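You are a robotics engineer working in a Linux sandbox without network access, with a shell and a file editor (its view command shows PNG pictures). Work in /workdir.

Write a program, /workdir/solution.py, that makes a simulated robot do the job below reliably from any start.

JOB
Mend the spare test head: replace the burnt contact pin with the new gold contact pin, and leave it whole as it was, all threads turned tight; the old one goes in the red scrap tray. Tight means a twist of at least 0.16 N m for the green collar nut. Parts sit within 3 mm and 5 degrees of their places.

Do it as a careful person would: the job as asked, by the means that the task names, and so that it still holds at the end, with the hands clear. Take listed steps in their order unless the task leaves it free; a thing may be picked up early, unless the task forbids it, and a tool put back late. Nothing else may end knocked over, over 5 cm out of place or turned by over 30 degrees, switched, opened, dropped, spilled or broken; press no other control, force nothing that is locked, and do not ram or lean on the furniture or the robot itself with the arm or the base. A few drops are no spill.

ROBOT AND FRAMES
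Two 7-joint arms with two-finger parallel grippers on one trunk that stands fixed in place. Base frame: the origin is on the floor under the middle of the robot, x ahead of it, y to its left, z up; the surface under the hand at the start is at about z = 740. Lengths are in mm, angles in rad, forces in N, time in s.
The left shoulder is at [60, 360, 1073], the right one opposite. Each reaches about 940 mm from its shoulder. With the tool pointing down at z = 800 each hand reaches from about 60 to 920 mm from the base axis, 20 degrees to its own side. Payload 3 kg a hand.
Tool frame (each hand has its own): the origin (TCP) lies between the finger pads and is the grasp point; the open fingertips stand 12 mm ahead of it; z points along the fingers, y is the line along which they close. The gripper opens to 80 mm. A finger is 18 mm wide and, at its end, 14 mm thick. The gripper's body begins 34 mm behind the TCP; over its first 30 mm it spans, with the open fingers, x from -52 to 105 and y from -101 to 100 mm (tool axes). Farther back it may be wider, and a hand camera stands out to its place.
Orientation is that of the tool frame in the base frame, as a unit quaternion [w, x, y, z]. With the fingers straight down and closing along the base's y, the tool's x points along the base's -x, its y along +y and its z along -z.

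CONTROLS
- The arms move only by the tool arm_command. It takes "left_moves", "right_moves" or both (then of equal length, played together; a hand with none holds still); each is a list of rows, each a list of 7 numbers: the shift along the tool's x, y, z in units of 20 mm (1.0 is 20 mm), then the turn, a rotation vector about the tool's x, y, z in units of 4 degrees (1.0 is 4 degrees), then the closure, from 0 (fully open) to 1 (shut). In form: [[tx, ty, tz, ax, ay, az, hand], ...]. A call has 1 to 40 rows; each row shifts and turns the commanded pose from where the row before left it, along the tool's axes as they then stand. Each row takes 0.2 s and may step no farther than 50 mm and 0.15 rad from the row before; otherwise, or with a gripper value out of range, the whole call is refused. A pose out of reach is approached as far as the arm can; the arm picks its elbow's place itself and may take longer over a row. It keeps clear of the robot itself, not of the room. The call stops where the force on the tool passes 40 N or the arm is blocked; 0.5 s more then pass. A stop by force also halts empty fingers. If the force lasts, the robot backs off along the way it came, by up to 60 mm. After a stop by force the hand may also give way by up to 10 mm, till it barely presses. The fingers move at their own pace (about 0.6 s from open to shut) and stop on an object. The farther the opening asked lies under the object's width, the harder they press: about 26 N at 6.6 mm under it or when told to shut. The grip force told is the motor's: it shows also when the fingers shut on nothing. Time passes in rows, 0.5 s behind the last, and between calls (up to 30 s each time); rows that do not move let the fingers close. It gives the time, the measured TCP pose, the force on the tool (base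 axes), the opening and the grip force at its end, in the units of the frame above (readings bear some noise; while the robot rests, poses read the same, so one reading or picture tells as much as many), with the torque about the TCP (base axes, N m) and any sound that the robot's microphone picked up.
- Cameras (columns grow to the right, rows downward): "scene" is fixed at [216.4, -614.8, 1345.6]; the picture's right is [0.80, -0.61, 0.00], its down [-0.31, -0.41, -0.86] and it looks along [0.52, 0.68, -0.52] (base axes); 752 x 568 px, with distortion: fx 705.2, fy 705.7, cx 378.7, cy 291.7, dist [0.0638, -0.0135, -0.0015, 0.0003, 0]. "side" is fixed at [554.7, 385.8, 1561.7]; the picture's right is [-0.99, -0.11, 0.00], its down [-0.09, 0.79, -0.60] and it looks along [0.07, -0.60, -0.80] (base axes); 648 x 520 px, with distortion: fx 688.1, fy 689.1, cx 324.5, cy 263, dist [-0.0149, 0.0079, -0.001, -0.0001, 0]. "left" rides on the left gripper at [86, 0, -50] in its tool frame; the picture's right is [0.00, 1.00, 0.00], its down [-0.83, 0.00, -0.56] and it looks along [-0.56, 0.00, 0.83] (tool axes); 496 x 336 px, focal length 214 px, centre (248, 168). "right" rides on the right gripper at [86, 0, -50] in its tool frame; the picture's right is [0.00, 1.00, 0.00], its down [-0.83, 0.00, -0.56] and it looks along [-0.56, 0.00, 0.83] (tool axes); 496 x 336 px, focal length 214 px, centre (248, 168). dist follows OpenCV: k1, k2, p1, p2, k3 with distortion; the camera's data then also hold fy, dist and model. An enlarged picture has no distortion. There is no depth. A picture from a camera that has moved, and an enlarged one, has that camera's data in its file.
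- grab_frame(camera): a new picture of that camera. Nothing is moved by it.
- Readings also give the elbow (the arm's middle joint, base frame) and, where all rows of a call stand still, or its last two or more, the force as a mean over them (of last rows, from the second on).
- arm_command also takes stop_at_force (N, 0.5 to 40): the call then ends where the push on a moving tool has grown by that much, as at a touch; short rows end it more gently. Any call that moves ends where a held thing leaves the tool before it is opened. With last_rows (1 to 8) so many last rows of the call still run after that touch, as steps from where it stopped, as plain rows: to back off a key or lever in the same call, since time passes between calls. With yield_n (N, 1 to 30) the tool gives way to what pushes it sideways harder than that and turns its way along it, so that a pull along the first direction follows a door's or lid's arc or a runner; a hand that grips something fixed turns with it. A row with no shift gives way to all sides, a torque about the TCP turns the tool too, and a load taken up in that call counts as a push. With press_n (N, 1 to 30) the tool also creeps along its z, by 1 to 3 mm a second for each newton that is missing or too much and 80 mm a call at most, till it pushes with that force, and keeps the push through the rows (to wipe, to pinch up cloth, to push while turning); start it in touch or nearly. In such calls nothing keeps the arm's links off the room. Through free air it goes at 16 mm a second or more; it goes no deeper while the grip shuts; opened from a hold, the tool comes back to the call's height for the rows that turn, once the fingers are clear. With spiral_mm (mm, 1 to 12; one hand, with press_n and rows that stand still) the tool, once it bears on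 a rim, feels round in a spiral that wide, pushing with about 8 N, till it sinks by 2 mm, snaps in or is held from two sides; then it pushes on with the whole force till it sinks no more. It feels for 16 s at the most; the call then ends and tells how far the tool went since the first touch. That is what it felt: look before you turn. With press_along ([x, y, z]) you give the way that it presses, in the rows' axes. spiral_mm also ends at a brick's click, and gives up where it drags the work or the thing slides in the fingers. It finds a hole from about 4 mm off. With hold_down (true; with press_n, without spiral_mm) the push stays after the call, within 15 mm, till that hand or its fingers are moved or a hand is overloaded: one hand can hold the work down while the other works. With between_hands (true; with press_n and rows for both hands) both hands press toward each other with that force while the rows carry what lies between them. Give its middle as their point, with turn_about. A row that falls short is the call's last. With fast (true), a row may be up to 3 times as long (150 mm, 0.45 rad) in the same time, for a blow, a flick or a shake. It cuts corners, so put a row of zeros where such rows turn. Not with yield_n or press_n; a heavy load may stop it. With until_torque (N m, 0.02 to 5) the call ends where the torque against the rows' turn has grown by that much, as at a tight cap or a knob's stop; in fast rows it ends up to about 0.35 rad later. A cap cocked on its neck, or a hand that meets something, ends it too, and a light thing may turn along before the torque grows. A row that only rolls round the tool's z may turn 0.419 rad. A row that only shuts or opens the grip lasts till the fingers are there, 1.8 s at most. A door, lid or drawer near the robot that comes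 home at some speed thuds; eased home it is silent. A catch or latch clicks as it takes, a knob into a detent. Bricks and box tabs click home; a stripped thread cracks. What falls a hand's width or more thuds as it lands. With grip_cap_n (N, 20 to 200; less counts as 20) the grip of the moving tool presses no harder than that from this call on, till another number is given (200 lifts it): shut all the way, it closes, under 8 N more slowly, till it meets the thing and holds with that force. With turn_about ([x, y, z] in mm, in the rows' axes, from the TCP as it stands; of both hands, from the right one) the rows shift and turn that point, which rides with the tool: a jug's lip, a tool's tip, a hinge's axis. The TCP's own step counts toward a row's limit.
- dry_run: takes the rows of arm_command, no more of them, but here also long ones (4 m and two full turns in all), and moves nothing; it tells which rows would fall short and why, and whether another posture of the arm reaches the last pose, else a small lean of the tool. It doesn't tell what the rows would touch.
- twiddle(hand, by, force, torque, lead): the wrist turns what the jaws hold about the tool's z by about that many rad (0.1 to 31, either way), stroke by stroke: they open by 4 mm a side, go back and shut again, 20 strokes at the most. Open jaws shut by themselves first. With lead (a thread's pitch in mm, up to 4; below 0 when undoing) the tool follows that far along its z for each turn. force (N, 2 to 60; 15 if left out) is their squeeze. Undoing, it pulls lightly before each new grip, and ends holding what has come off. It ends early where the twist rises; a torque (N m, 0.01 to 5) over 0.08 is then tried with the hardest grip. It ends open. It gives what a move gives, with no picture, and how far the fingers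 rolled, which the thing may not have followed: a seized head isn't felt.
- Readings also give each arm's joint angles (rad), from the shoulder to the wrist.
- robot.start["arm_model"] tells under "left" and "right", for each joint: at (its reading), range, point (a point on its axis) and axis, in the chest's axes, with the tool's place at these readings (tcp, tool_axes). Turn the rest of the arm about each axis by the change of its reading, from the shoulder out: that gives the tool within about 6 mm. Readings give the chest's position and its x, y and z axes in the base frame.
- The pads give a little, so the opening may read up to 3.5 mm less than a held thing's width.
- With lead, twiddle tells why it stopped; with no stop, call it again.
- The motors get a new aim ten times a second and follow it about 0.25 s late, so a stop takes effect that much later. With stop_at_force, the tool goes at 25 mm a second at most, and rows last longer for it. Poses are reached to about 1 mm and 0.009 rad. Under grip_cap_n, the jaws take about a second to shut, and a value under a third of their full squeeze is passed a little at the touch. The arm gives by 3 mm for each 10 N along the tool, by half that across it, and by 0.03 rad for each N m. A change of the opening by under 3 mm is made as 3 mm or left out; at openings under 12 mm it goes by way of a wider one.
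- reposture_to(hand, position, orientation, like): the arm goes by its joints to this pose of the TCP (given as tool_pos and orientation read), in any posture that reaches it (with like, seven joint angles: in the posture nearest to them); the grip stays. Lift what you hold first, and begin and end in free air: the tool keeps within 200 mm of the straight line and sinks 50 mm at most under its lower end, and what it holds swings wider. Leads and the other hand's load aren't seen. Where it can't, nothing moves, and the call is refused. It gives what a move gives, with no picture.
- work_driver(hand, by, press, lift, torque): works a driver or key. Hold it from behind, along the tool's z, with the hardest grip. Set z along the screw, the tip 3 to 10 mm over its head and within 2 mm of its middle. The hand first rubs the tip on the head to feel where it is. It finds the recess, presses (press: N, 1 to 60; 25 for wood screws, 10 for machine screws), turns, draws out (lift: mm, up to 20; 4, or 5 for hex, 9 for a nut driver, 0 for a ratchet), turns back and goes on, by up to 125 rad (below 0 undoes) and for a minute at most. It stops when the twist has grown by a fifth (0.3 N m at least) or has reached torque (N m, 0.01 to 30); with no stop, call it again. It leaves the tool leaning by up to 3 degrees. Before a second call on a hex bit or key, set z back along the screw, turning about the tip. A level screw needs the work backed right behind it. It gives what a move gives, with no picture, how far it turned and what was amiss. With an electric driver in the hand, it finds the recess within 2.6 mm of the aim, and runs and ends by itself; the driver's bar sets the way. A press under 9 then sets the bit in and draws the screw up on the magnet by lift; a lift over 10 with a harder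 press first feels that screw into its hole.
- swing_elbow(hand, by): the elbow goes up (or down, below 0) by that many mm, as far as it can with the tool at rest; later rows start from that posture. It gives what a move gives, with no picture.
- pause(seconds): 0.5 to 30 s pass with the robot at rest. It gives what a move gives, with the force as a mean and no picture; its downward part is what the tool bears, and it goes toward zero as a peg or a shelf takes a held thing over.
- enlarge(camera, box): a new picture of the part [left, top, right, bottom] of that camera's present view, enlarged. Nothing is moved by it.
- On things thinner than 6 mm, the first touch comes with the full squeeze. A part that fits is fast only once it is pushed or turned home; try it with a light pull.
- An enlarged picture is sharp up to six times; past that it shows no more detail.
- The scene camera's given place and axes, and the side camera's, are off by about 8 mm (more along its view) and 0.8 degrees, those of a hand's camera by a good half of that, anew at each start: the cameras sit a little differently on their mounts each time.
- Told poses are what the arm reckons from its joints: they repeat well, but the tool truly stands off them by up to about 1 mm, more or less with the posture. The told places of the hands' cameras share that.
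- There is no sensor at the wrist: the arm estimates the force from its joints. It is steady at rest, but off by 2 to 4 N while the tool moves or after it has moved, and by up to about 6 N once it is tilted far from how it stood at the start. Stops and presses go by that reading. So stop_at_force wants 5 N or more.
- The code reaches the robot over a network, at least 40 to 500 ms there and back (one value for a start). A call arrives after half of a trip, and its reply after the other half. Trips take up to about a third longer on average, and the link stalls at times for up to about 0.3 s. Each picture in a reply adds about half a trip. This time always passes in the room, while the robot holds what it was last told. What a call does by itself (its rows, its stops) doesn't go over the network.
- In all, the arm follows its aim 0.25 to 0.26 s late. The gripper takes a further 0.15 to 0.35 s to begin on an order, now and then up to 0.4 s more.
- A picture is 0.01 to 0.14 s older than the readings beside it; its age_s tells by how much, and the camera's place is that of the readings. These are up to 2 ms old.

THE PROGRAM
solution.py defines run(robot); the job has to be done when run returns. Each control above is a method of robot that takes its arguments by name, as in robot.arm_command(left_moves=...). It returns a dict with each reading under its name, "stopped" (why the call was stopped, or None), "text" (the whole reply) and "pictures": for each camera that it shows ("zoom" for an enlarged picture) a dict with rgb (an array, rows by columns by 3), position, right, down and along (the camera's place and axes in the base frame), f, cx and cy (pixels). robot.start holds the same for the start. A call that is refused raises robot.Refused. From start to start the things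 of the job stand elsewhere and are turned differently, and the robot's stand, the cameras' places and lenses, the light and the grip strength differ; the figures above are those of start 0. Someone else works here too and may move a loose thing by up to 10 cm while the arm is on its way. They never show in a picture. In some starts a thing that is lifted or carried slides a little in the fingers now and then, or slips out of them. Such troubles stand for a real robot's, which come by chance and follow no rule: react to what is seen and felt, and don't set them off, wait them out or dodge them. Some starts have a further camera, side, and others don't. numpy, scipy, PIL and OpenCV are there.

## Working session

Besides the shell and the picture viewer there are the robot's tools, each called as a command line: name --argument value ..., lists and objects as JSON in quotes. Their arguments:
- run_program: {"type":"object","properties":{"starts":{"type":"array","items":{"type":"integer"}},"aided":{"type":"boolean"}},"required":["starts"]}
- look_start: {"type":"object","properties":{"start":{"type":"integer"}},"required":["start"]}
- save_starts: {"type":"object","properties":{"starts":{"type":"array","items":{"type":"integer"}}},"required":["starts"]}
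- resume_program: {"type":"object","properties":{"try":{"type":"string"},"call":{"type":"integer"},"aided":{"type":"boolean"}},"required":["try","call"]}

Start 0 reads:
time_s: 0.0
left_tool_pos: [495.9, 164.5, 1089.5]
left_orientation: [0.001, 0.0, 1.0, 0.0]
left_wrist_force: [0.0, 0.0, 0.0]
left_moment: [0.0, 0.0, 0.0]
left_width: 80.1
left_finger_force: 0.1
left_joint angles: [0.3, -0.225, 0.115, 2.271, 0.028, 1.093, 0.4]
left_elbow: [66.0, 347.9, 1398.9]
right_tool_pos: [652.6, -239.6, 1087.6]
right_orientation: [-0.001, 0.001, 1.0, 0.0]
right_wrist_force: [0.0, 0.0, 0.0]
right_moment: [0.0, 0.0, 0.0]
right_width: 80.1
right_finger_force: 0.0
right_joint angles: [0.12, 0.161, 0.086, 1.82, -0.014, 1.162, 0.211]
right_elbow: [190.0, -337.1, 1372.1]
chest position: [-0.1, 0.3, 1072.8]
chest axes: [[1.0, -0.0002, 0.0], [0.0002, 1.0, 0.0], [0.0, 0.0, 1.0]]
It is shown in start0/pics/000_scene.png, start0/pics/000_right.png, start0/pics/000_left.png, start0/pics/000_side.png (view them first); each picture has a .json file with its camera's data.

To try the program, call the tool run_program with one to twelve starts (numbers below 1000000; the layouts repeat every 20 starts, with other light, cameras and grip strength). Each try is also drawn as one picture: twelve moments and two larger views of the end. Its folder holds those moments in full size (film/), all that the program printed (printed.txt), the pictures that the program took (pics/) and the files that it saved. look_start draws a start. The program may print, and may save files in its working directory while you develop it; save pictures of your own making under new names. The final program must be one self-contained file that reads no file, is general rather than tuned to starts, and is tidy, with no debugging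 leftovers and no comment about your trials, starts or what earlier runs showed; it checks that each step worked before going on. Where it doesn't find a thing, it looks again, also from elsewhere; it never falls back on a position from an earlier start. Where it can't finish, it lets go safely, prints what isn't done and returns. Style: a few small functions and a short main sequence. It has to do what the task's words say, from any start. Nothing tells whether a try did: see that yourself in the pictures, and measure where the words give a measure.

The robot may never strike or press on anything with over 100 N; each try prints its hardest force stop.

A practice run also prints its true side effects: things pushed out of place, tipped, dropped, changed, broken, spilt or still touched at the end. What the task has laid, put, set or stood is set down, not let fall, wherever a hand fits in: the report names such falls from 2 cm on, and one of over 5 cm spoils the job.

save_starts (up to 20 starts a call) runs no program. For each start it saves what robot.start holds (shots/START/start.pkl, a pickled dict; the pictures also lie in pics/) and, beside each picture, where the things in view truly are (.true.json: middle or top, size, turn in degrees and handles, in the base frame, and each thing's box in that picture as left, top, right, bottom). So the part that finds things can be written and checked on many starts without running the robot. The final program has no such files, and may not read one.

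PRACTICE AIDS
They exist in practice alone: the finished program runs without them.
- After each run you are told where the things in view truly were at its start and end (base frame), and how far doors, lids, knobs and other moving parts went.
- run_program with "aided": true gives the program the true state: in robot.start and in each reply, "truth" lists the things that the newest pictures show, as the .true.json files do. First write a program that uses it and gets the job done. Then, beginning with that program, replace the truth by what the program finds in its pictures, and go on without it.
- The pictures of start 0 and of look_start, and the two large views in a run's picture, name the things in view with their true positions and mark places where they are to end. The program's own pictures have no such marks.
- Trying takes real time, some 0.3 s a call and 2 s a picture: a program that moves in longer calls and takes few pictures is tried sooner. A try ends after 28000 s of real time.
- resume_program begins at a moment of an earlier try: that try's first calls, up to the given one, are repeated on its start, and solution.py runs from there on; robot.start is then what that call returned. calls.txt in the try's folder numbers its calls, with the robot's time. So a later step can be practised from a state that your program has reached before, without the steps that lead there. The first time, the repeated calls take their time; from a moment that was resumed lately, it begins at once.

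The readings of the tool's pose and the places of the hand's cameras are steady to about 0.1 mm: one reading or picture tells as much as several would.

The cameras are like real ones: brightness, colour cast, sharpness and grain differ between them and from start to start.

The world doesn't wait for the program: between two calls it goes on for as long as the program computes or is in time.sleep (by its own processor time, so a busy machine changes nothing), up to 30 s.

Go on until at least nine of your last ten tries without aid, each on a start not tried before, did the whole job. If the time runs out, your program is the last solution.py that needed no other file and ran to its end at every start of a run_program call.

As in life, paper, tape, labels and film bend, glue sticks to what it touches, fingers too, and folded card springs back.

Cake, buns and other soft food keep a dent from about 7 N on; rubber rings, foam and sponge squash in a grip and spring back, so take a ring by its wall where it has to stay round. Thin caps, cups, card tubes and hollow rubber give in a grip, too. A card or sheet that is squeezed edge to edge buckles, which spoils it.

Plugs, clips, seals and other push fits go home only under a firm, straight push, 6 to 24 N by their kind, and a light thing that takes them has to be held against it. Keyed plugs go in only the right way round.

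```bash
cd /workdir; ls -laR . | head -50; cat start0/pics/*.json; nproc; free -g; python3 -c "import cv2, scipy, numpy; print(cv2.__version__, scipy.__version__, numpy.__version__)"
```

```text
.:
total 16
drwxr-xr-x  4 agent agent 4096 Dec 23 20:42 .
drwxr-xr-x 22 root  root  4096 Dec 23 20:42 ..
drwxr-xr-x  2 agent agent 4096 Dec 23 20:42 pics
drwxr-xr-x  3 agent agent 4096 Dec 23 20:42 start0

./pics:
total 8
drwxr-xr-x 2 agent agent 4096 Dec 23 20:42 .
drwxr-xr-x 4 agent agent 4096 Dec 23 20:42 ..

./start0:
total 12
drwxr-xr-x 3 agent agent 4096 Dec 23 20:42 .
drwxr-xr-x 4 agent agent 4096 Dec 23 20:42 ..
drwxr-xr-x 2 agent agent 4096 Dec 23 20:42 pics

./start0/pics:
total 1480
drwxr-xr-x 2 agent agent   4096 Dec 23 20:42 .
drwxr-xr-x 3 agent agent   4096 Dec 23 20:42 ..
-rw-r--r-- 1 agent agent    191 Jan  1  1970 000_left.json
-rw-r--r-- 1 agent agent 257079 Jan  1  1970 000_left.png
-rw-r--r-- 1 agent agent    194 Jan  1  1970 000_right.json
-rw-r--r-- 1 agent agent 253768 Jan  1  1970 000_right.png
-rw-r--r-- 1 agent agent    276 Jan  1  1970 000_scene.json
-rw-r--r-- 1 agent agent 558368 Jan  1  1970 000_scene.png
-rw-r--r-- 1 agent agent    274 Jan  1  1970 000_side.json
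-rw-r--r-- 1 agent agent 414271 Jan  1  1970 000_side.png
{"position": [410.6, 164.2, 1140.0], "right": [-0.0001, 1.0, 0.0001], "down": [0.8266, -0.0, 0.5627], "along": [0.5627, 0.0002, -0.8266], "f": 214.2, "cx": 248.0, "cy": 168.0, "age_s": 0.124}{"position": [567.2, -239.7, 1137.6], "right": [0.0018, 1.0, 0.0009], "down": [0.8282, -0.002, 0.5604], "along": [0.5604, -0.0003, -0.8282], "f": 214.2, "cx": 248.0, "cy": 168.0, "age_s": 0.127}{"position": [216.4, -614.8, 1345.6], "right": [0.7952, -0.6063, 0.0], "down": [-0.3136, -0.4113, -0.8558], "along": [0.5189, 0.6806, -0.5173], "f": 705.2, "cx": 378.7, "cy": 291.7, "fy": 705.7, "dist": [0.0638, -0.0135, -0.0015, 0.0003, 0], "model": "radial", "age_s": 0.129}{"position": [554.7, 385.8, 1561.7], "right": [-0.994, -0.1096, 0.0], "down": [-0.0876, 0.794, -0.6015], "along": [0.0659, -0.5979, -0.7989], "f": 688.1, "cx": 324.5, "cy": 263.0, "fy": 689.1, "dist": [-0.0149, 0.0079, -0.001, -0.0001, 0], "model": "radial", "age_s": 0.119}2
               total        used        free      shared  buff/cache   available
Mem:               3           0           3           0           0           3
Swap:              0           0           0
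4.12.0 1.16.1 2.3.5
```

View /workdir/start0/pics/000_scene.png

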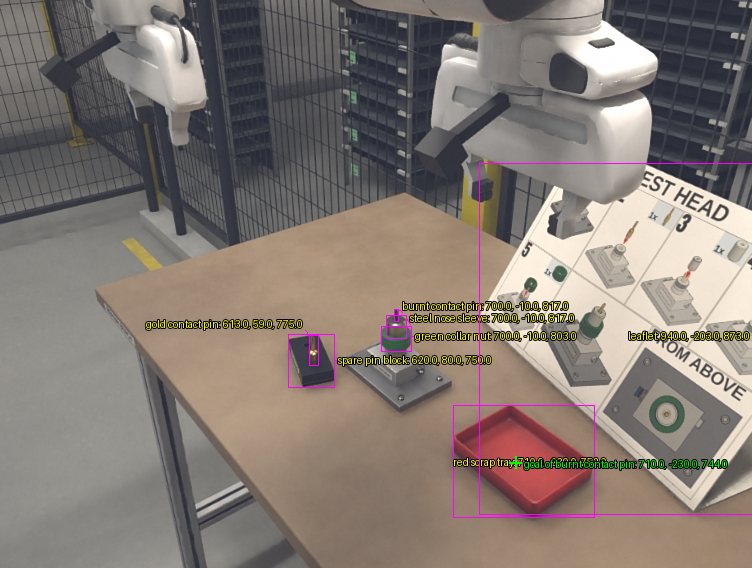

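View /workdir/start0/pics/000_right.png

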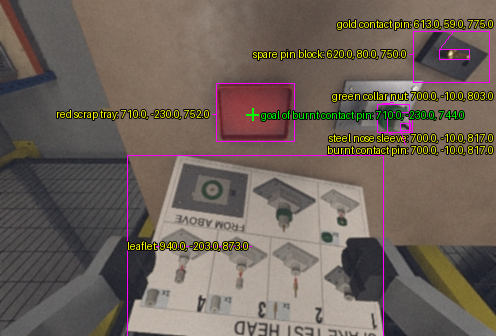

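View /workdir/start0/pics/000_left.png

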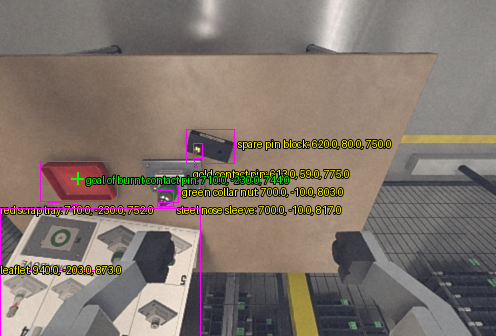

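View /workdir/start0/pics/000_side.png

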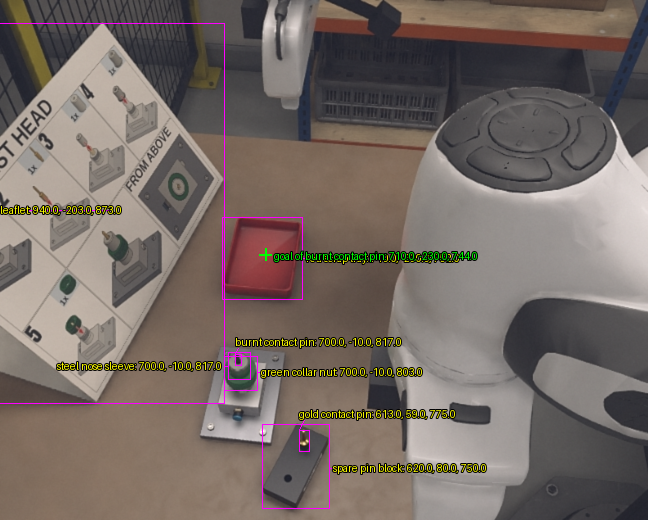

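save_starts --starts '[0,1,2,3,4,5,6,7,8,9,10,11,12,13,14,15,16,17,18,19]'

```text
shots/0: start.pkl, pics/000_scene.true.json, pics/000_right.true.json, pics/000_left.true.json, pics/000_side.true.json
shots/1: start.pkl, pics/000_scene.true.json, pics/000_right.true.json, pics/000_left.true.json, pics/000_side.true.json
shots/2: start.pkl, pics/000_scene.true.json, pics/000_right.true.json, pics/000_left.true.json, pics/000_side.true.json
shots/3: start.pkl, pics/000_scene.true.json, pics/000_right.true.json, pics/000_left.true.json, pics/000_side.true.json
shots/4: start.pkl, pics/000_scene.true.json, pics/000_right.true.json, pics/000_left.true.json, pics/000_side.true.json
shots/5: start.pkl, pics/000_scene.true.json, pics/000_right.true.json, pics/000_left.true.json, pics/000_side.true.json
shots/6: start.pkl, pics/000_scene.true.json, pics/000_right.true.json, pics/000_left.true.json, pics/000_side.true.json
shots/7: start.pkl, pics/000_scene.true.json, pics/000_right.true.json, pics/000_left.true.json, pics/000_side.true.json
shots/8: start.pkl, pics/000_scene.true.json, pics/000_right.true.json, pics/000_left.true.json, pics/000_side.true.json
shots/9: start.pkl, pics/000_scene.true.json, pics/000_right.true.json, pics/000_left.true.json, pics/000_side.true.json
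shots/10: start.pkl, pics/000_scene.true.json, pics/000_right.true.json, pics/000_left.true.json, pics/000_side.true.json
shots/11: start.pkl, pics/000_scene.true.json, pics/000_right.true.json, pics/000_left.true.json, pics/000_side.true.json
shots/12: start.pkl, pics/000_scene.true.json, pics/000_right.true.json, pics/000_left.true.json, pics/000_side.true.json
shots/13: start.pkl, pics/000_scene.true.json, pics/000_right.true.json, pics/000_left.true.json, pics/000_side.true.json
shots/14: start.pkl, pics/000_scene.true.json, pics/000_right.true.json, pics/000_left.true.json, pics/000_side.true.json
shots/15: start.pkl, pics/000_scene.true.json, pics/000_right.true.json, pics/000_left.true.json, pics/000_side.true.json
shots/16: start.pkl, pics/000_scene.true.json, pics/000_right.true.json, pics/000_left.true.json, pics/000_side.true.json
shots/17: start.pkl, pics/000_scene.true.json, pics/000_right.true.json, pics/000_left.true.json, pics/000_side.true.json
shots/18: start.pkl, pics/000_scene.true.json, pics/000_right.true.json, pics/000_left.true.json, pics/000_side.true.json
shots/19: start.pkl, pics/000_scene.true.json, pics/000_right.true.json, pics/000_left.true.json, pics/000_side.true.json
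```

```bash
cd /workdir; ls shots/0 shots/0/pics; cat shots/0/pics/000_scene.true.json; echo; python3 -c "
import pickle
s=pickle.load(open('shots/0/start.pkl','rb'))
for k,v in s.items():
    if k=='pictures':
        for c,p in v.items(): print(c,{a:(b if a!='rgb' else b.shape) for a,b in p.items()})
    else: print(k,':',v)
"
```

```text
shots/0:
pics
start.pkl

shots/0/pics:
000_left.json
000_left.png
000_left.true.json
000_right.json
000_right.png
000_right.true.json
000_scene.json
000_scene.png
000_scene.true.json
000_side.json
000_side.png
000_side.true.json
{"time_s": 0.0, "things": [{"name": "gold contact pin", "centre": [613.0, 59.0, 775.0], "size": [12.0, 12.0, 59.0], "yaw": -109.0, "tilt": 0, "foot_top_z": [746.0, 805.0], "box": [309, 335, 318, 365]}, {"name": "steel nose sleeve", "centre": [700.0, -10.0, 817.0], "size": [29.0, 29.0, 29.0], "yaw": -90.0, "tilt": 0, "foot_top_z": [802.0, 831.0], "box": [386, 315, 406, 338]}, {"name": "green collar nut", "centre": [700.0, -10.0, 803.0], "size": [40.0, 40.0, 17.0], "yaw": -90.0, "tilt": 0, "foot_top_z": [794.0, 811.0], "box": [381, 326, 411, 351]}, {"name": "burnt contact pin", "centre": [700.0, -10.0, 817.0], "size": [12.0, 12.0, 59.0], "yaw": -90.0, "tilt": 0, "foot_top_z": [788.0, 847.0], "box": [394, 309, 398, 321]}, {"name": "red scrap tray", "top": [710.0, -230.0, 744.0], "size": [120.0, 90.0], "yaw": -90.0}, {"name": "red scrap tray", "centre": [710.0, -230.0, 752.0], "size": [130.0, 100.0, 24.0], "yaw": -90.0, "tilt": 0, "foot_top_z": [740.0, 764.0], "box": [453, 405, 594, 517]}, {"name": "spare pin block", "centre": [620.0, 80.0, 750.0], "size": [90.0, 44.0, 20.0], "yaw": -109.0, "tilt": 0, "foot_top_z": [740.0, 760.0], "box": [288, 334, 334, 387]}, {"name": "leaflet", "centre": [940.0, -203.0, 873.0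], "size": [420.0, 193.0, 265.0], "yaw": -102.0, "tilt": 0, "foot_top_z": [740.0, 1005.0], "box": [479, 163, 772, 514]}]}
stopped : None
text : time_s: 0.0
left_tool_pos: [495.9, 164.5, 1089.5]
left_orientation: [0.001, 0.0, 1.0, 0.0]
left_wrist_force: [0.0, 0.0, 0.0]
left_moment: [0.0, 0.0, 0.0]
left_width: 80.1
left_finger_force: 0.1
left_joint angles: [0.3, -0.225, 0.115, 2.271, 0.028, 1.093, 0.4]
left_elbow: [66.0, 347.9, 1398.9]
right_tool_pos: [652.6, -239.6, 1087.6]
right_orientation: [-0.001, 0.001, 1.0, 0.0]
right_wrist_force: [0.0, 0.0, 0.0]
right_moment: [0.0, 0.0, 0.0]
right_width: 80.1
right_finger_force: 0.0
right_joint angles: [0.12, 0.161, 0.086, 1.82, -0.014, 1.162, 0.211]
right_elbow: [190.0, -337.1, 1372.1]
chest position: [-0.1, 0.3, 1072.8]
chest axes: [[1.0, -0.0002, 0.0], [0.0002, 1.0, 0.0], [0.0, 0.0, 1.0]]
time_s : 0.0
left_tool_pos : [495.9, 164.5, 1089.5]
left_orientation : [0.001, 0.0, 1.0, 0.0]
left_wrist_force : [0.0, 0.0, 0.0]
left_moment : [0.0, 0.0, 0.0]
left_width : 80.1
left_finger_force : 0.1
left_joint angles : [0.3, -0.225, 0.115, 2.271, 0.028, 1.093, 0.4]
left_elbow : [66.0, 347.9, 1398.9]
right_tool_pos : [652.6, -239.6, 1087.6]
right_orientation : [-0.001, 0.001, 1.0, 0.0]
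right_wrist_force : [0.0, 0.0, 0.0]
right_moment : [0.0, 0.0, 0.0]
right_width : 80.1
right_finger_force : 0.0
right_joint angles : [0.12, 0.161, 0.086, 1.82, -0.014, 1.162, 0.211]
right_elbow : [190.0, -337.1, 1372.1]
chest position : [-0.1, 0.3, 1072.8]
chest axes : [[1.0, -0.0002, 0.0], [0.0002, 1.0, 0.0], [0.0, 0.0, 1.0]]
scene {'position': array([ 216.4, -614.8, 1345.6]), 'right': array([ 0.7952, -0.6063,  0.    ]), 'down': array([-0.3136, -0.4113, -0.8558]), 'along': array([ 0.5189,  0.6806, -0.5173]), 'f': 705.2, 'cx': 378.7, 'cy': 291.7, 'fy': 705.7, 'dist': array([ 0.0638, -0.0135, -0.0015,  0.0003,  0.    ]), 'model': 'radial', 'age_s': 0.129, 'rgb': (568, 752, 3)}
right {'position': array([ 567.2, -239.7, 1137.6]), 'right': array([1.8e-03, 1.0e+00, 9.0e-04]), 'down': array([ 0.8282, -0.002 ,  0.5604]), 'along': array([ 5.604e-01, -3.000e-04, -8.282e-01]), 'f': 214.2, 'cx': 248.0, 'cy': 168.0, 'age_s': 0.127, 'rgb': (336, 496, 3)}
left {'position': array([ 410.6,  164.2, 1140. ]), 'right': array([-1.e-04,  1.e+00,  1.e-04]), 'down': array([ 0.8266, -0.    ,  0.5627]), 'along': array([ 5.627e-01,  2.000e-04, -8.266e-01]), 'f': 214.2, 'cx': 248.0, 'cy': 168.0, 'age_s': 0.124, 'rgb': (336, 496, 3)}
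side {'position': array([ 554.7,  385.8, 1561.7]), 'right': array([-0.994 , -0.1096,  0.    ]), 'down': array([-0.0876,  0.794 , -0.6015]), 'along': array([ 0.0659, -0.5979, -0.7989]), 'f': 688.1, 'cx': 324.5, 'cy': 263.0, 'fy': 689.1, 'dist': array([-0.0149,  0.0079, -0.001 , -0.0001,  0.    ]), 'model': 'radial', 'age_s': 0.119, 'rgb': (520, 648, 3)}
arm_model : {'left': {'at': [0.30002, -0.2248, 0.11502, 2.2712, 0.02845, 1.0931, 0.39933], 'range': [[-2.86234, 2.86234], [-1.72788, 1.72788], [-2.86234, 2.86234], [0.10472, 3.03687], [-2.86234, 2.86234], [-0.57596, 3.12414], [-3.64774, 2.07694]], 'point': [[60.0, 360.0, 0.0], [60.0, 360.0, 0.0], [-7.3, 380.8, 308.0], [66.2, 348.2, 326.3], [414.5, 198.7, 223.4], [414.5, 198.7, 223.4], [495.7, 164.5, 116.5]], 'axis': [[0.0, 0.0, -1.0], [0.2955, 0.9553, 0.0], [0.213, -0.0659, -0.9748], [0.4005, 0.9159, 0.0256], [-0.8187, 0.3452, 0.4589], [0.3887, 0.9214, 0.0004], [-0.001, 0.0001, 1.0]], 'slides': [False, False, False, False, False, False, False], 'tcp': [495.8, 164.5, 16.5], 'tool_axes': [[-1.0, -0.0001, -0.001], [-0.0001, 1.0, -0.0001], [0.001, -0.0001, -1.0]]}, 'right': {'at': [0.12043, 0.16005, 0.08535, 1.82038, -0.01396, 1.16291, 0.21206], 'range': [[-2.86234, 2.86234], [-1.72788, 1.72788], [-2.86234, 2.86234], [0.10472, 3.03687], [-2.86234, 2.86234], [-0.57596, 3.12414], [-3.64774, 2.07694]], 'point': [[60.0, -360.0, 0.0], [60.0, -360.0, 0.0], [110.0, -354.0, 312.0], [189.7, -337.2, 298.9], [566.6, -257.9, 221.8], [566.6, -257.9, 221.8], [652.5, -239.5, 114.7]], 'axis': [[0.0, 0.0, 1.0], [-0.1201, 0.9928, 0.0], [0.1582, 0.0191, 0.9872], [-0.2032, 0.979, 0.0136], [0.8972, 0.1918, -0.3977], [-0.2086, 0.978, 0.0008], [-0.0013, 0.0006, -1.0]], 'slides': [False, False, False, False, False, False, False], 'tcp': [652.4, -239.4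, 14.7], 'tool_axes': [[-1.0, 0.0018, 0.0013], [0.0018, 1.0, 0.0006], [-0.0013, 0.0006, -1.0]]}}
```

```bash
cd /workdir; python3 -c "
import pickle,json,glob
for i in range(20):
    s=pickle.load(open(f'shots/{i}/start.pkl','rb'))
    th={}
    for f in glob.glob(f'shots/{i}/pics/*.true.json'):
        for t in json.load(open(f))['things']:
            if 'centre' in t: th[t['name']]=t
    print(i,list(s['pictures']),s['left_tool_pos'],s['right_tool_pos'],s['chest position'], s['pictures']['scene']['position'])
    for n,t in sorted(th.items()): print('    ',n,t['centre'],t['size'],t['yaw'],t['foot_top_z'])
"
python3 -c "
from PIL import Image
ims=[Image.open(f'/workdir/shots/{i}/pics/000_scene.png') for i in range(20)]
print([im.size for im in ims])
for k in range(2):
    W=Image.new('RGB',(4*500,3*380))
    for j,im in enumerate(ims[k*10:k*10+10]): W.paste(im.resize((500,380)),((j%4)*500,(j//4)*380))
    W.save(f'/tmp/m{k}.png')
"
```

```text
0 ['scene', 'right', 'left', 'side'] [495.9, 164.5, 1089.5] [652.6, -239.6, 1087.6] [-0.1, 0.3, 1072.8] [ 216.4 -614.8 1345.6]
     burnt contact pin [700.0, -10.0, 817.0] [12.0, 12.0, 59.0] -90.0 [788.0, 847.0]
     gold contact pin [613.0, 59.0, 775.0] [12.0, 12.0, 59.0] -109.0 [746.0, 805.0]
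     green collar nut [700.0, -10.0, 803.0] [40.0, 40.0, 17.0] -90.0 [794.0, 811.0]
     leaflet [940.0, -203.0, 873.0] [420.0, 193.0, 265.0] -102.0 [740.0, 1005.0]
     red scrap tray [710.0, -230.0, 752.0] [130.0, 100.0, 24.0] -90.0 [740.0, 764.0]
     spare pin block [620.0, 80.0, 750.0] [90.0, 44.0, 20.0] -109.0 [740.0, 760.0]
     steel nose sleeve [700.0, -10.0, 817.0] [29.0, 29.0, 29.0] -90.0 [802.0, 831.0]
1 ['scene', 'right', 'left', 'side'] [626.0, 136.9, 1085.5] [571.8, -257.8, 1127.9] [-0.1, -0.1, 1072.9] [   3.  -984.1 1508.8]
     burnt contact pin [650.0, -60.0, 817.0] [12.0, 12.0, 59.0] -90.0 [788.0, 847.0]
     gold contact pin [687.0, 71.0, 775.0] [12.0, 12.0, 59.0] -98.0 [746.0, 805.0]
     green collar nut [650.0, -60.0, 803.0] [40.0, 40.0, 17.0] -90.0 [794.0, 811.0]
     leaflet [871.0, -329.0, 873.0] [420.0, 193.0, 265.0] -97.0 [740.0, 1005.0]
     red scrap tray [660.0, -280.0, 752.0] [130.0, 100.0, 24.0] -90.0 [740.0, 764.0]
     spare pin block [690.0, 93.0, 750.0] [90.0, 44.0, 20.0] -98.0 [740.0, 760.0]
     steel nose sleeve [650.0, -60.0, 817.0] [29.0, 29.0, 29.0] -90.0 [802.0, 831.0]
2 ['scene', 'right', 'left', 'side'] [521.0, 173.9, 1100.2] [561.7, -330.0, 1112.5] [-0.1, 0.0, 1073.1] [ 119.  -626.5 1419.4]
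     burnt contact pin [600.0, -10.0, 817.0] [12.0, 12.0, 59.0] -90.0 [788.0, 847.0]
     gold contact pin [661.0, 107.0, 775.0] [12.0, 12.0, 59.0] -129.0 [746.0, 805.0]
     green collar nut [600.0, -10.0, 803.0] [40.0, 40.0, 17.0] -90.0 [794.0, 811.0]
     leaflet [831.0, -282.0, 873.0] [420.0, 193.0, 265.0] -93.0 [740.0, 1005.0]
     red scrap tray [610.0, -230.0, 752.0] [130.0, 100.0, 24.0] -90.0 [740.0, 764.0]
     spare pin block [675.0, 124.0, 750.0] [90.0, 44.0, 20.0] -129.0 [740.0, 760.0]
     steel nose sleeve [600.0, -10.0, 817.0] [29.0, 29.0, 29.0] -90.0 [802.0, 831.0]
3 ['scene', 'right', 'left', 'side'] [525.2, 260.6, 1049.2] [656.0, -202.1, 1118.9] [0.1, 0.1, 1072.9] [ 277.  -660.8 1357.3]
     burnt contact pin [550.0, 40.0, 817.0] [12.0, 12.0, 59.0] -90.0 [788.0, 847.0]
     gold contact pin [516.0, 255.0, 775.0] [12.0, 12.0, 59.0] -83.0 [746.0, 805.0]
     green collar nut [550.0, 40.0, 803.0] [40.0, 40.0, 17.0] -90.0 [794.0, 811.0]
     leaflet [773.0, -111.0, 873.0] [420.0, 193.0, 265.0] -85.0 [740.0, 1005.0]
     red scrap tray [560.0, -180.0, 752.0] [130.0, 100.0, 24.0] -90.0 [740.0, 764.0]
     spare pin block [513.0, 277.0, 750.0] [90.0, 44.0, 20.0] -83.0 [740.0, 760.0]
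     steel nose sleeve [550.0, 40.0, 817.0] [29.0, 29.0, 29.0] -90.0 [802.0, 831.0]
4 ['scene', 'right', 'left', 'side'] [476.8, 343.3, 1022.3] [559.1, -181.9, 1082.2] [-0.0, -0.0, 1073.0] [ 187.3 -575.  1418.2]
     burnt contact pin [600.0, 90.0, 817.0] [12.0, 12.0, 59.0] -90.0 [788.0, 847.0]
     gold contact pin [630.0, 319.0, 775.0] [12.0, 12.0, 59.0] -109.0 [746.0, 805.0]
     green collar nut [600.0, 90.0, 803.0] [40.0, 40.0, 17.0] -90.0 [794.0, 811.0]
     leaflet [798.0, -150.0, 873.0] [420.0, 193.0, 265.0] -85.0 [740.0, 1005.0]
     red scrap tray [610.0, -130.0, 752.0] [130.0, 100.0, 24.0] -90.0 [740.0, 764.0]
     spare pin block [638.0, 339.0, 750.0] [90.0, 44.0, 20.0] -109.0 [740.0, 760.0]
     steel nose sleeve [600.0, 90.0, 817.0] [29.0, 29.0, 29.0] -90.0 [802.0, 831.0]
5 ['scene', 'right', 'left', 'side'] [499.1, 216.1, 1022.0] [480.2, -236.7, 1041.9] [-0.1, -0.1, 1072.9] [ 285.9 -655.  1348.1]
     burnt contact pin [600.0, 40.0, 817.0] [12.0, 12.0, 59.0] -90.0 [788.0, 847.0]
     gold contact pin [578.0, 158.0, 775.0] [12.0, 12.0, 59.0] -120.0 [746.0, 805.0]
     green collar nut [600.0, 40.0, 803.0] [40.0, 40.0, 17.0] -90.0 [794.0, 811.0]
     leaflet [856.0, -112.0, 873.0] [420.0, 193.0, 265.0] -86.0 [740.0, 1005.0]
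     red scrap tray [610.0, -180.0, 752.0] [130.0, 100.0, 24.0] -90.0 [740.0, 764.0]
     spare pin block [590.0, 177.0, 750.0] [90.0, 44.0, 20.0] -120.0 [740.0, 760.0]
     steel nose sleeve [600.0, 40.0, 817.0] [29.0, 29.0, 29.0] -90.0 [802.0, 831.0]
6 ['scene', 'right', 'left', 'side'] [666.0, 147.4, 1098.1] [587.6, -316.0, 1038.9] [0.0, 0.0, 1073.1] [ 527.  -775.9 1362.1]
     burnt contact pin [750.0, -60.0, 817.0] [12.0, 12.0, 59.0] -90.0 [788.0, 847.0]
     gold contact pin [769.0, 120.0, 775.0] [12.0, 12.0, 59.0] -72.0 [746.0, 805.0]
     green collar nut [750.0, -60.0, 803.0] [40.0, 40.0, 17.0] -90.0 [794.0, 811.0]
     red scrap tray [760.0, -280.0, 752.0] [130.0, 100.0, 24.0] -90.0 [740.0, 764.0]
     spare pin block [763.0, 141.0, 750.0] [90.0, 44.0, 20.0] -72.0 [740.0, 760.0]
     steel nose sleeve [750.0, -60.0, 817.0] [29.0, 29.0, 29.0] -90.0 [802.0, 831.0]
7 ['scene', 'right', 'left', 'side'] [592.0, 212.2, 1112.2] [654.2, -224.1, 1053.2] [0.1, -0.1, 1073.1] [  301.5 -1036.9  1484.4]
     burnt contact pin [700.0, 40.0, 817.0] [12.0, 12.0, 59.0] -90.0 [788.0, 847.0]
     gold contact pin [605.0, 168.0, 775.0] [12.0, 12.0, 59.0] -102.0 [746.0, 805.0]
     green collar nut [700.0, 40.0, 803.0] [40.0, 40.0, 17.0] -90.0 [794.0, 811.0]
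     leaflet [906.0, -143.0, 873.0] [420.0, 193.0, 265.0] -81.0 [740.0, 1005.0]
     red scrap tray [710.0, -180.0, 752.0] [130.0, 100.0, 24.0] -90.0 [740.0, 764.0]
     spare pin block [609.0, 189.0, 750.0] [90.0, 44.0, 20.0] -102.0 [740.0, 760.0]
     steel nose sleeve [700.0, 40.0, 817.0] [29.0, 29.0, 29.0] -90.0 [802.0, 831.0]
8 ['scene', 'right', 'left', 'side'] [525.9, 264.0, 1061.7] [615.8, -159.3, 1023.0] [0.2, -0.0, 1073.1] [ 773.3  575.3 1532.4]
     burnt contact pin [600.0, 90.0, 817.0] [12.0, 12.0, 59.0] -90.0 [788.0, 847.0]
     gold contact pin [541.0, 311.0, 775.0] [12.0, 12.0, 59.0] -114.0 [746.0, 805.0]
     green collar nut [600.0, 90.0, 803.0] [40.0, 40.0, 17.0] -90.0 [794.0, 811.0]
     leaflet [835.0, -86.0, 873.0] [420.0, 193.0, 265.0] -74.0 [740.0, 1005.0]
     red scrap tray [610.0, -130.0, 752.0] [130.0, 100.0, 24.0] -90.0 [740.0, 764.0]
     spare pin block [550.0, 331.0, 750.0] [90.0, 44.0, 20.0] -114.0 [740.0, 760.0]
     steel nose sleeve [600.0, 90.0, 817.0] [29.0, 29.0, 29.0] -90.0 [802.0, 831.0]
9 ['scene', 'right', 'left', 'side'] [522.2, 214.2, 1071.6] [473.7, -309.4, 1123.9] [-0.0, 0.0, 1072.9] [ 992.2 -457.  1541.8]
     burnt contact pin [650.0, -60.0, 817.0] [12.0, 12.0, 59.0] -90.0 [788.0, 847.0]
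     gold contact pin [806.0, 114.0, 775.0] [12.0, 12.0, 59.0] -63.0 [746.0, 805.0]
     green collar nut [650.0, -60.0, 803.0] [40.0, 40.0, 17.0] -90.0 [794.0, 811.0]
     red scrap tray [660.0, -280.0, 752.0] [130.0, 100.0, 24.0] -90.0 [740.0, 764.0]
     spare pin block [796.0, 133.0, 750.0] [90.0, 44.0, 20.0] -63.0 [740.0, 760.0]
     steel nose sleeve [650.0, -60.0, 817.0] [29.0, 29.0, 29.0] -90.0 [802.0, 831.0]
10 ['scene', 'right', 'left', 'side'] [532.9, 132.2, 1112.9] [461.6, -234.7, 1029.9] [0.1, 0.0, 1073.1] [ 799.1 -535.4 1583.6]
     burnt contact pin [600.0, -60.0, 817.0] [12.0, 12.0, 59.0] -90.0 [788.0, 847.0]
     gold contact pin [530.0, 156.0, 775.0] [12.0, 12.0, 59.0] -128.0 [746.0, 805.0]
     green collar nut [600.0, -60.0, 803.0] [40.0, 40.0, 17.0] -90.0 [794.0, 811.0]
     leaflet [803.0, -287.0, 873.0] [420.0, 193.0, 265.0] -95.0 [740.0, 1005.0]
     red scrap tray [610.0, -280.0, 752.0] [130.0, 100.0, 24.0] -90.0 [740.0, 764.0]
     spare pin block [544.0, 173.0, 750.0] [90.0, 44.0, 20.0] -128.0 [740.0, 760.0]
     steel nose sleeve [600.0, -60.0, 817.0] [29.0, 29.0, 29.0] -90.0 [802.0, 831.0]
11 ['scene', 'right', 'left', 'side'] [519.3, 271.4, 1128.6] [644.2, -222.1, 1100.9] [-0.1, 0.1, 1073.0] [ 213.4 -672.  1342.7]
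     burnt contact pin [550.0, 90.0, 817.0] [12.0, 12.0, 59.0] -90.0 [788.0, 847.0]
     gold contact pin [529.0, 319.0, 775.0] [12.0, 12.0, 59.0] -120.0 [746.0, 805.0]
     green collar nut [550.0, 90.0, 803.0] [40.0, 40.0, 17.0] -90.0 [794.0, 811.0]
     leaflet [777.0, -142.0, 873.0] [420.0, 193.0, 265.0] -86.0 [740.0, 1005.0]
     red scrap tray [560.0, -130.0, 752.0] [130.0, 100.0, 24.0] -90.0 [740.0, 764.0]
     spare pin block [540.0, 338.0, 750.0] [90.0, 44.0, 20.0] -120.0 [740.0, 760.0]
     steel nose sleeve [550.0, 90.0, 817.0] [29.0, 29.0, 29.0] -90.0 [802.0, 831.0]
12 ['scene', 'right', 'left', 'side'] [517.5, 236.1, 1053.1] [643.0, -184.5, 1097.0] [0.1, 0.0, 1073.0] [ 290.  -585.  1463.6]
     burnt contact pin [650.0, 40.0, 817.0] [12.0, 12.0, 59.0] -90.0 [788.0, 847.0]
     gold contact pin [764.0, 148.0, 775.0] [12.0, 12.0, 59.0] -61.0 [746.0, 805.0]
     green collar nut [650.0, 40.0, 803.0] [40.0, 40.0, 17.0] -90.0 [794.0, 811.0]
     leaflet [862.0, -173.0, 873.0] [420.0, 193.0, 265.0] -83.0 [740.0, 1005.0]
     red scrap tray [660.0, -180.0, 752.0] [130.0, 100.0, 24.0] -90.0 [740.0, 764.0]
     spare pin block [753.0, 168.0, 750.0] [90.0, 44.0, 20.0] -61.0 [740.0, 760.0]
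     steel nose sleeve [650.0, 40.0, 817.0] [29.0, 29.0, 29.0] -90.0 [802.0, 831.0]
13 ['scene', 'right', 'left', 'side'] [575.1, 324.0, 1080.1] [664.6, -198.4, 1076.2] [0.1, -0.2, 1073.0] [ 391.9 -554.1 1446.2]
     burnt contact pin [550.0, 90.0, 817.0] [12.0, 12.0, 59.0] -90.0 [788.0, 847.0]
     gold contact pin [646.0, 274.0, 775.0] [12.0, 12.0, 59.0] -59.0 [746.0, 805.0]
     green collar nut [550.0, 90.0, 803.0] [40.0, 40.0, 17.0] -90.0 [794.0, 811.0]
     leaflet [808.0, -50.0, 873.0] [420.0, 193.0, 265.0] -86.0 [740.0, 1005.0]
     red scrap tray [560.0, -130.0, 752.0] [130.0, 100.0, 24.0] -90.0 [740.0, 764.0]
     spare pin block [635.0, 293.0, 750.0] [90.0, 44.0, 20.0] -59.0 [740.0, 760.0]
     steel nose sleeve [550.0, 90.0, 817.0] [29.0, 29.0, 29.0] -90.0 [802.0, 831.0]
14 ['scene', 'right', 'left', 'side'] [475.9, 291.5, 1063.7] [518.4, -180.7, 1044.2] [-0.1, 0.1, 1072.9] [ 848.8  488.2 1501. ]
     burnt contact pin [550.0, 90.0, 817.0] [12.0, 12.0, 59.0] -90.0 [788.0, 847.0]
     gold contact pin [613.0, 285.0, 775.0] [12.0, 12.0, 59.0] -104.0 [746.0, 805.0]
     green collar nut [550.0, 90.0, 803.0] [40.0, 40.0, 17.0] -90.0 [794.0, 811.0]
     leaflet [776.0, -73.0, 873.0] [420.0, 193.0, 265.0] -76.0 [740.0, 1005.0]
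     red scrap tray [560.0, -130.0, 752.0] [130.0, 100.0, 24.0] -90.0 [740.0, 764.0]
     spare pin block [618.0, 306.0, 750.0] [90.0, 44.0, 20.0] -104.0 [740.0, 760.0]
     steel nose sleeve [550.0, 90.0, 817.0] [29.0, 29.0, 29.0] -90.0 [802.0, 831.0]
15 ['scene', 'right', 'left', 'side'] [535.1, 265.6, 1122.3] [530.6, -134.3, 1058.5] [-0.0, -0.1, 1073.0] [ 374.9  674.6 1330.5]
     burnt contact pin [700.0, 90.0, 817.0] [12.0, 12.0, 59.0] -90.0 [788.0, 847.0]
     gold contact pin [821.0, 285.0, 775.0] [12.0, 12.0, 59.0] -78.0 [746.0, 805.0]
     green collar nut [700.0, 90.0, 803.0] [40.0, 40.0, 17.0] -90.0 [794.0, 811.0]
     red scrap tray [710.0, -130.0, 752.0] [130.0, 100.0, 24.0] -90.0 [740.0, 764.0]
     steel nose sleeve [700.0, 90.0, 817.0] [29.0, 29.0, 29.0] -90.0 [802.0, 831.0]
16 ['scene', 'right', 'left', 'side'] [534.8, 103.3, 1108.6] [601.3, -285.8, 1061.4] [-0.0, 0.0, 1072.9] [ 1.1000e+00 -7.1560e+02  1.3497e+03]
     burnt contact pin [600.0, -60.0, 817.0] [12.0, 12.0, 59.0] -90.0 [788.0, 847.0]
     gold contact pin [495.0, 47.0, 775.0] [12.0, 12.0, 59.0] -118.0 [746.0, 805.0]
     green collar nut [600.0, -60.0, 803.0] [40.0, 40.0, 17.0] -90.0 [794.0, 811.0]
     leaflet [774.0, -305.0, 873.0] [420.0, 193.0, 265.0] -89.0 [740.0, 1005.0]
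     red scrap tray [610.0, -280.0, 752.0] [130.0, 100.0, 24.0] -90.0 [740.0, 764.0]
     spare pin block [506.0, 66.0, 750.0] [90.0, 44.0, 20.0] -118.0 [740.0, 760.0]
     steel nose sleeve [600.0, -60.0, 817.0] [29.0, 29.0, 29.0] -90.0 [802.0, 831.0]
17 ['scene', 'right', 'left', 'side'] [559.4, 275.6, 1032.4] [633.8, -264.3, 1075.5] [-0.0, 0.0, 1073.0] [ 415.7 -600.8 1559.9]
     burnt contact pin [550.0, -10.0, 817.0] [12.0, 12.0, 59.0] -90.0 [788.0, 847.0]
     gold contact pin [538.0, 158.0, 775.0] [12.0, 12.0, 59.0] -96.0 [746.0, 805.0]
     green collar nut [550.0, -10.0, 803.0] [40.0, 40.0, 17.0] -90.0 [794.0, 811.0]
     leaflet [818.0, -194.0, 873.0] [420.0, 193.0, 265.0] -87.0 [740.0, 1005.0]
     red scrap tray [560.0, -230.0, 752.0] [130.0, 100.0, 24.0] -90.0 [740.0, 764.0]
     spare pin block [541.0, 180.0, 750.0] [90.0, 44.0, 20.0] -96.0 [740.0, 760.0]
     steel nose sleeve [550.0, -10.0, 817.0] [29.0, 29.0, 29.0] -90.0 [802.0, 831.0]
18 ['scene', 'right', 'left', 'side'] [483.2, 378.6, 1122.6] [622.5, -157.0, 1036.2] [0.1, 0.1, 1073.2] [  67.8  668.9 1386.7]
     burnt contact pin [600.0, 140.0, 817.0] [12.0, 12.0, 59.0] -90.0 [788.0, 847.0]
     gold contact pin [487.0, 191.0, 775.0] [12.0, 12.0, 59.0] -130.0 [746.0, 805.0]
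     green collar nut [600.0, 140.0, 803.0] [40.0, 40.0, 17.0] -90.0 [794.0, 811.0]
     leaflet [779.0, -127.0, 873.0] [420.0, 193.0, 265.0] -91.0 [740.0, 1005.0]
     red scrap tray [610.0, -80.0, 752.0] [130.0, 100.0, 24.0] -90.0 [740.0, 764.0]
     spare pin block [501.0, 208.0, 750.0] [90.0, 44.0, 20.0] -130.0 [740.0, 760.0]
     steel nose sleeve [600.0, 140.0, 817.0] [29.0, 29.0, 29.0] -90.0 [802.0, 831.0]
19 ['scene', 'right', 'left', 'side'] [558.6, 206.7, 1023.0] [585.2, -206.8, 1028.7] [0.0, -0.1, 1073.0] [ 142.1 -776.3 1721.2]
     burnt contact pin [650.0, -10.0, 817.0] [12.0, 12.0, 59.0] -90.0 [788.0, 847.0]
     gold contact pin [659.0, 183.0, 775.0] [12.0, 12.0, 59.0] -113.0 [746.0, 805.0]
     green collar nut [650.0, -10.0, 803.0] [40.0, 40.0, 17.0] -90.0 [794.0, 811.0]
     leaflet [863.0, -182.0, 873.0] [420.0, 193.0, 265.0] -86.0 [740.0, 1005.0]
     red scrap tray [660.0, -230.0, 752.0] [130.0, 100.0, 24.0] -90.0 [740.0, 764.0]
     spare pin block [668.0, 204.0, 750.0] [90.0, 44.0, 20.0] -113.0 [740.0, 760.0]
     steel nose sleeve [650.0, -10.0, 817.0] [29.0, 29.0, 29.0] -90.0 [802.0, 831.0]
[(752, 568), (752, 568), (752, 568), (752, 568), (752, 568), (752, 568), (752, 568), (752, 568), (752, 568), (752, 568), (752, 568), (752, 568), (752, 568), (752, 568), (752, 568), (752, 568), (752, 568), (752, 568), (752, 568), (752, 568)]
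```

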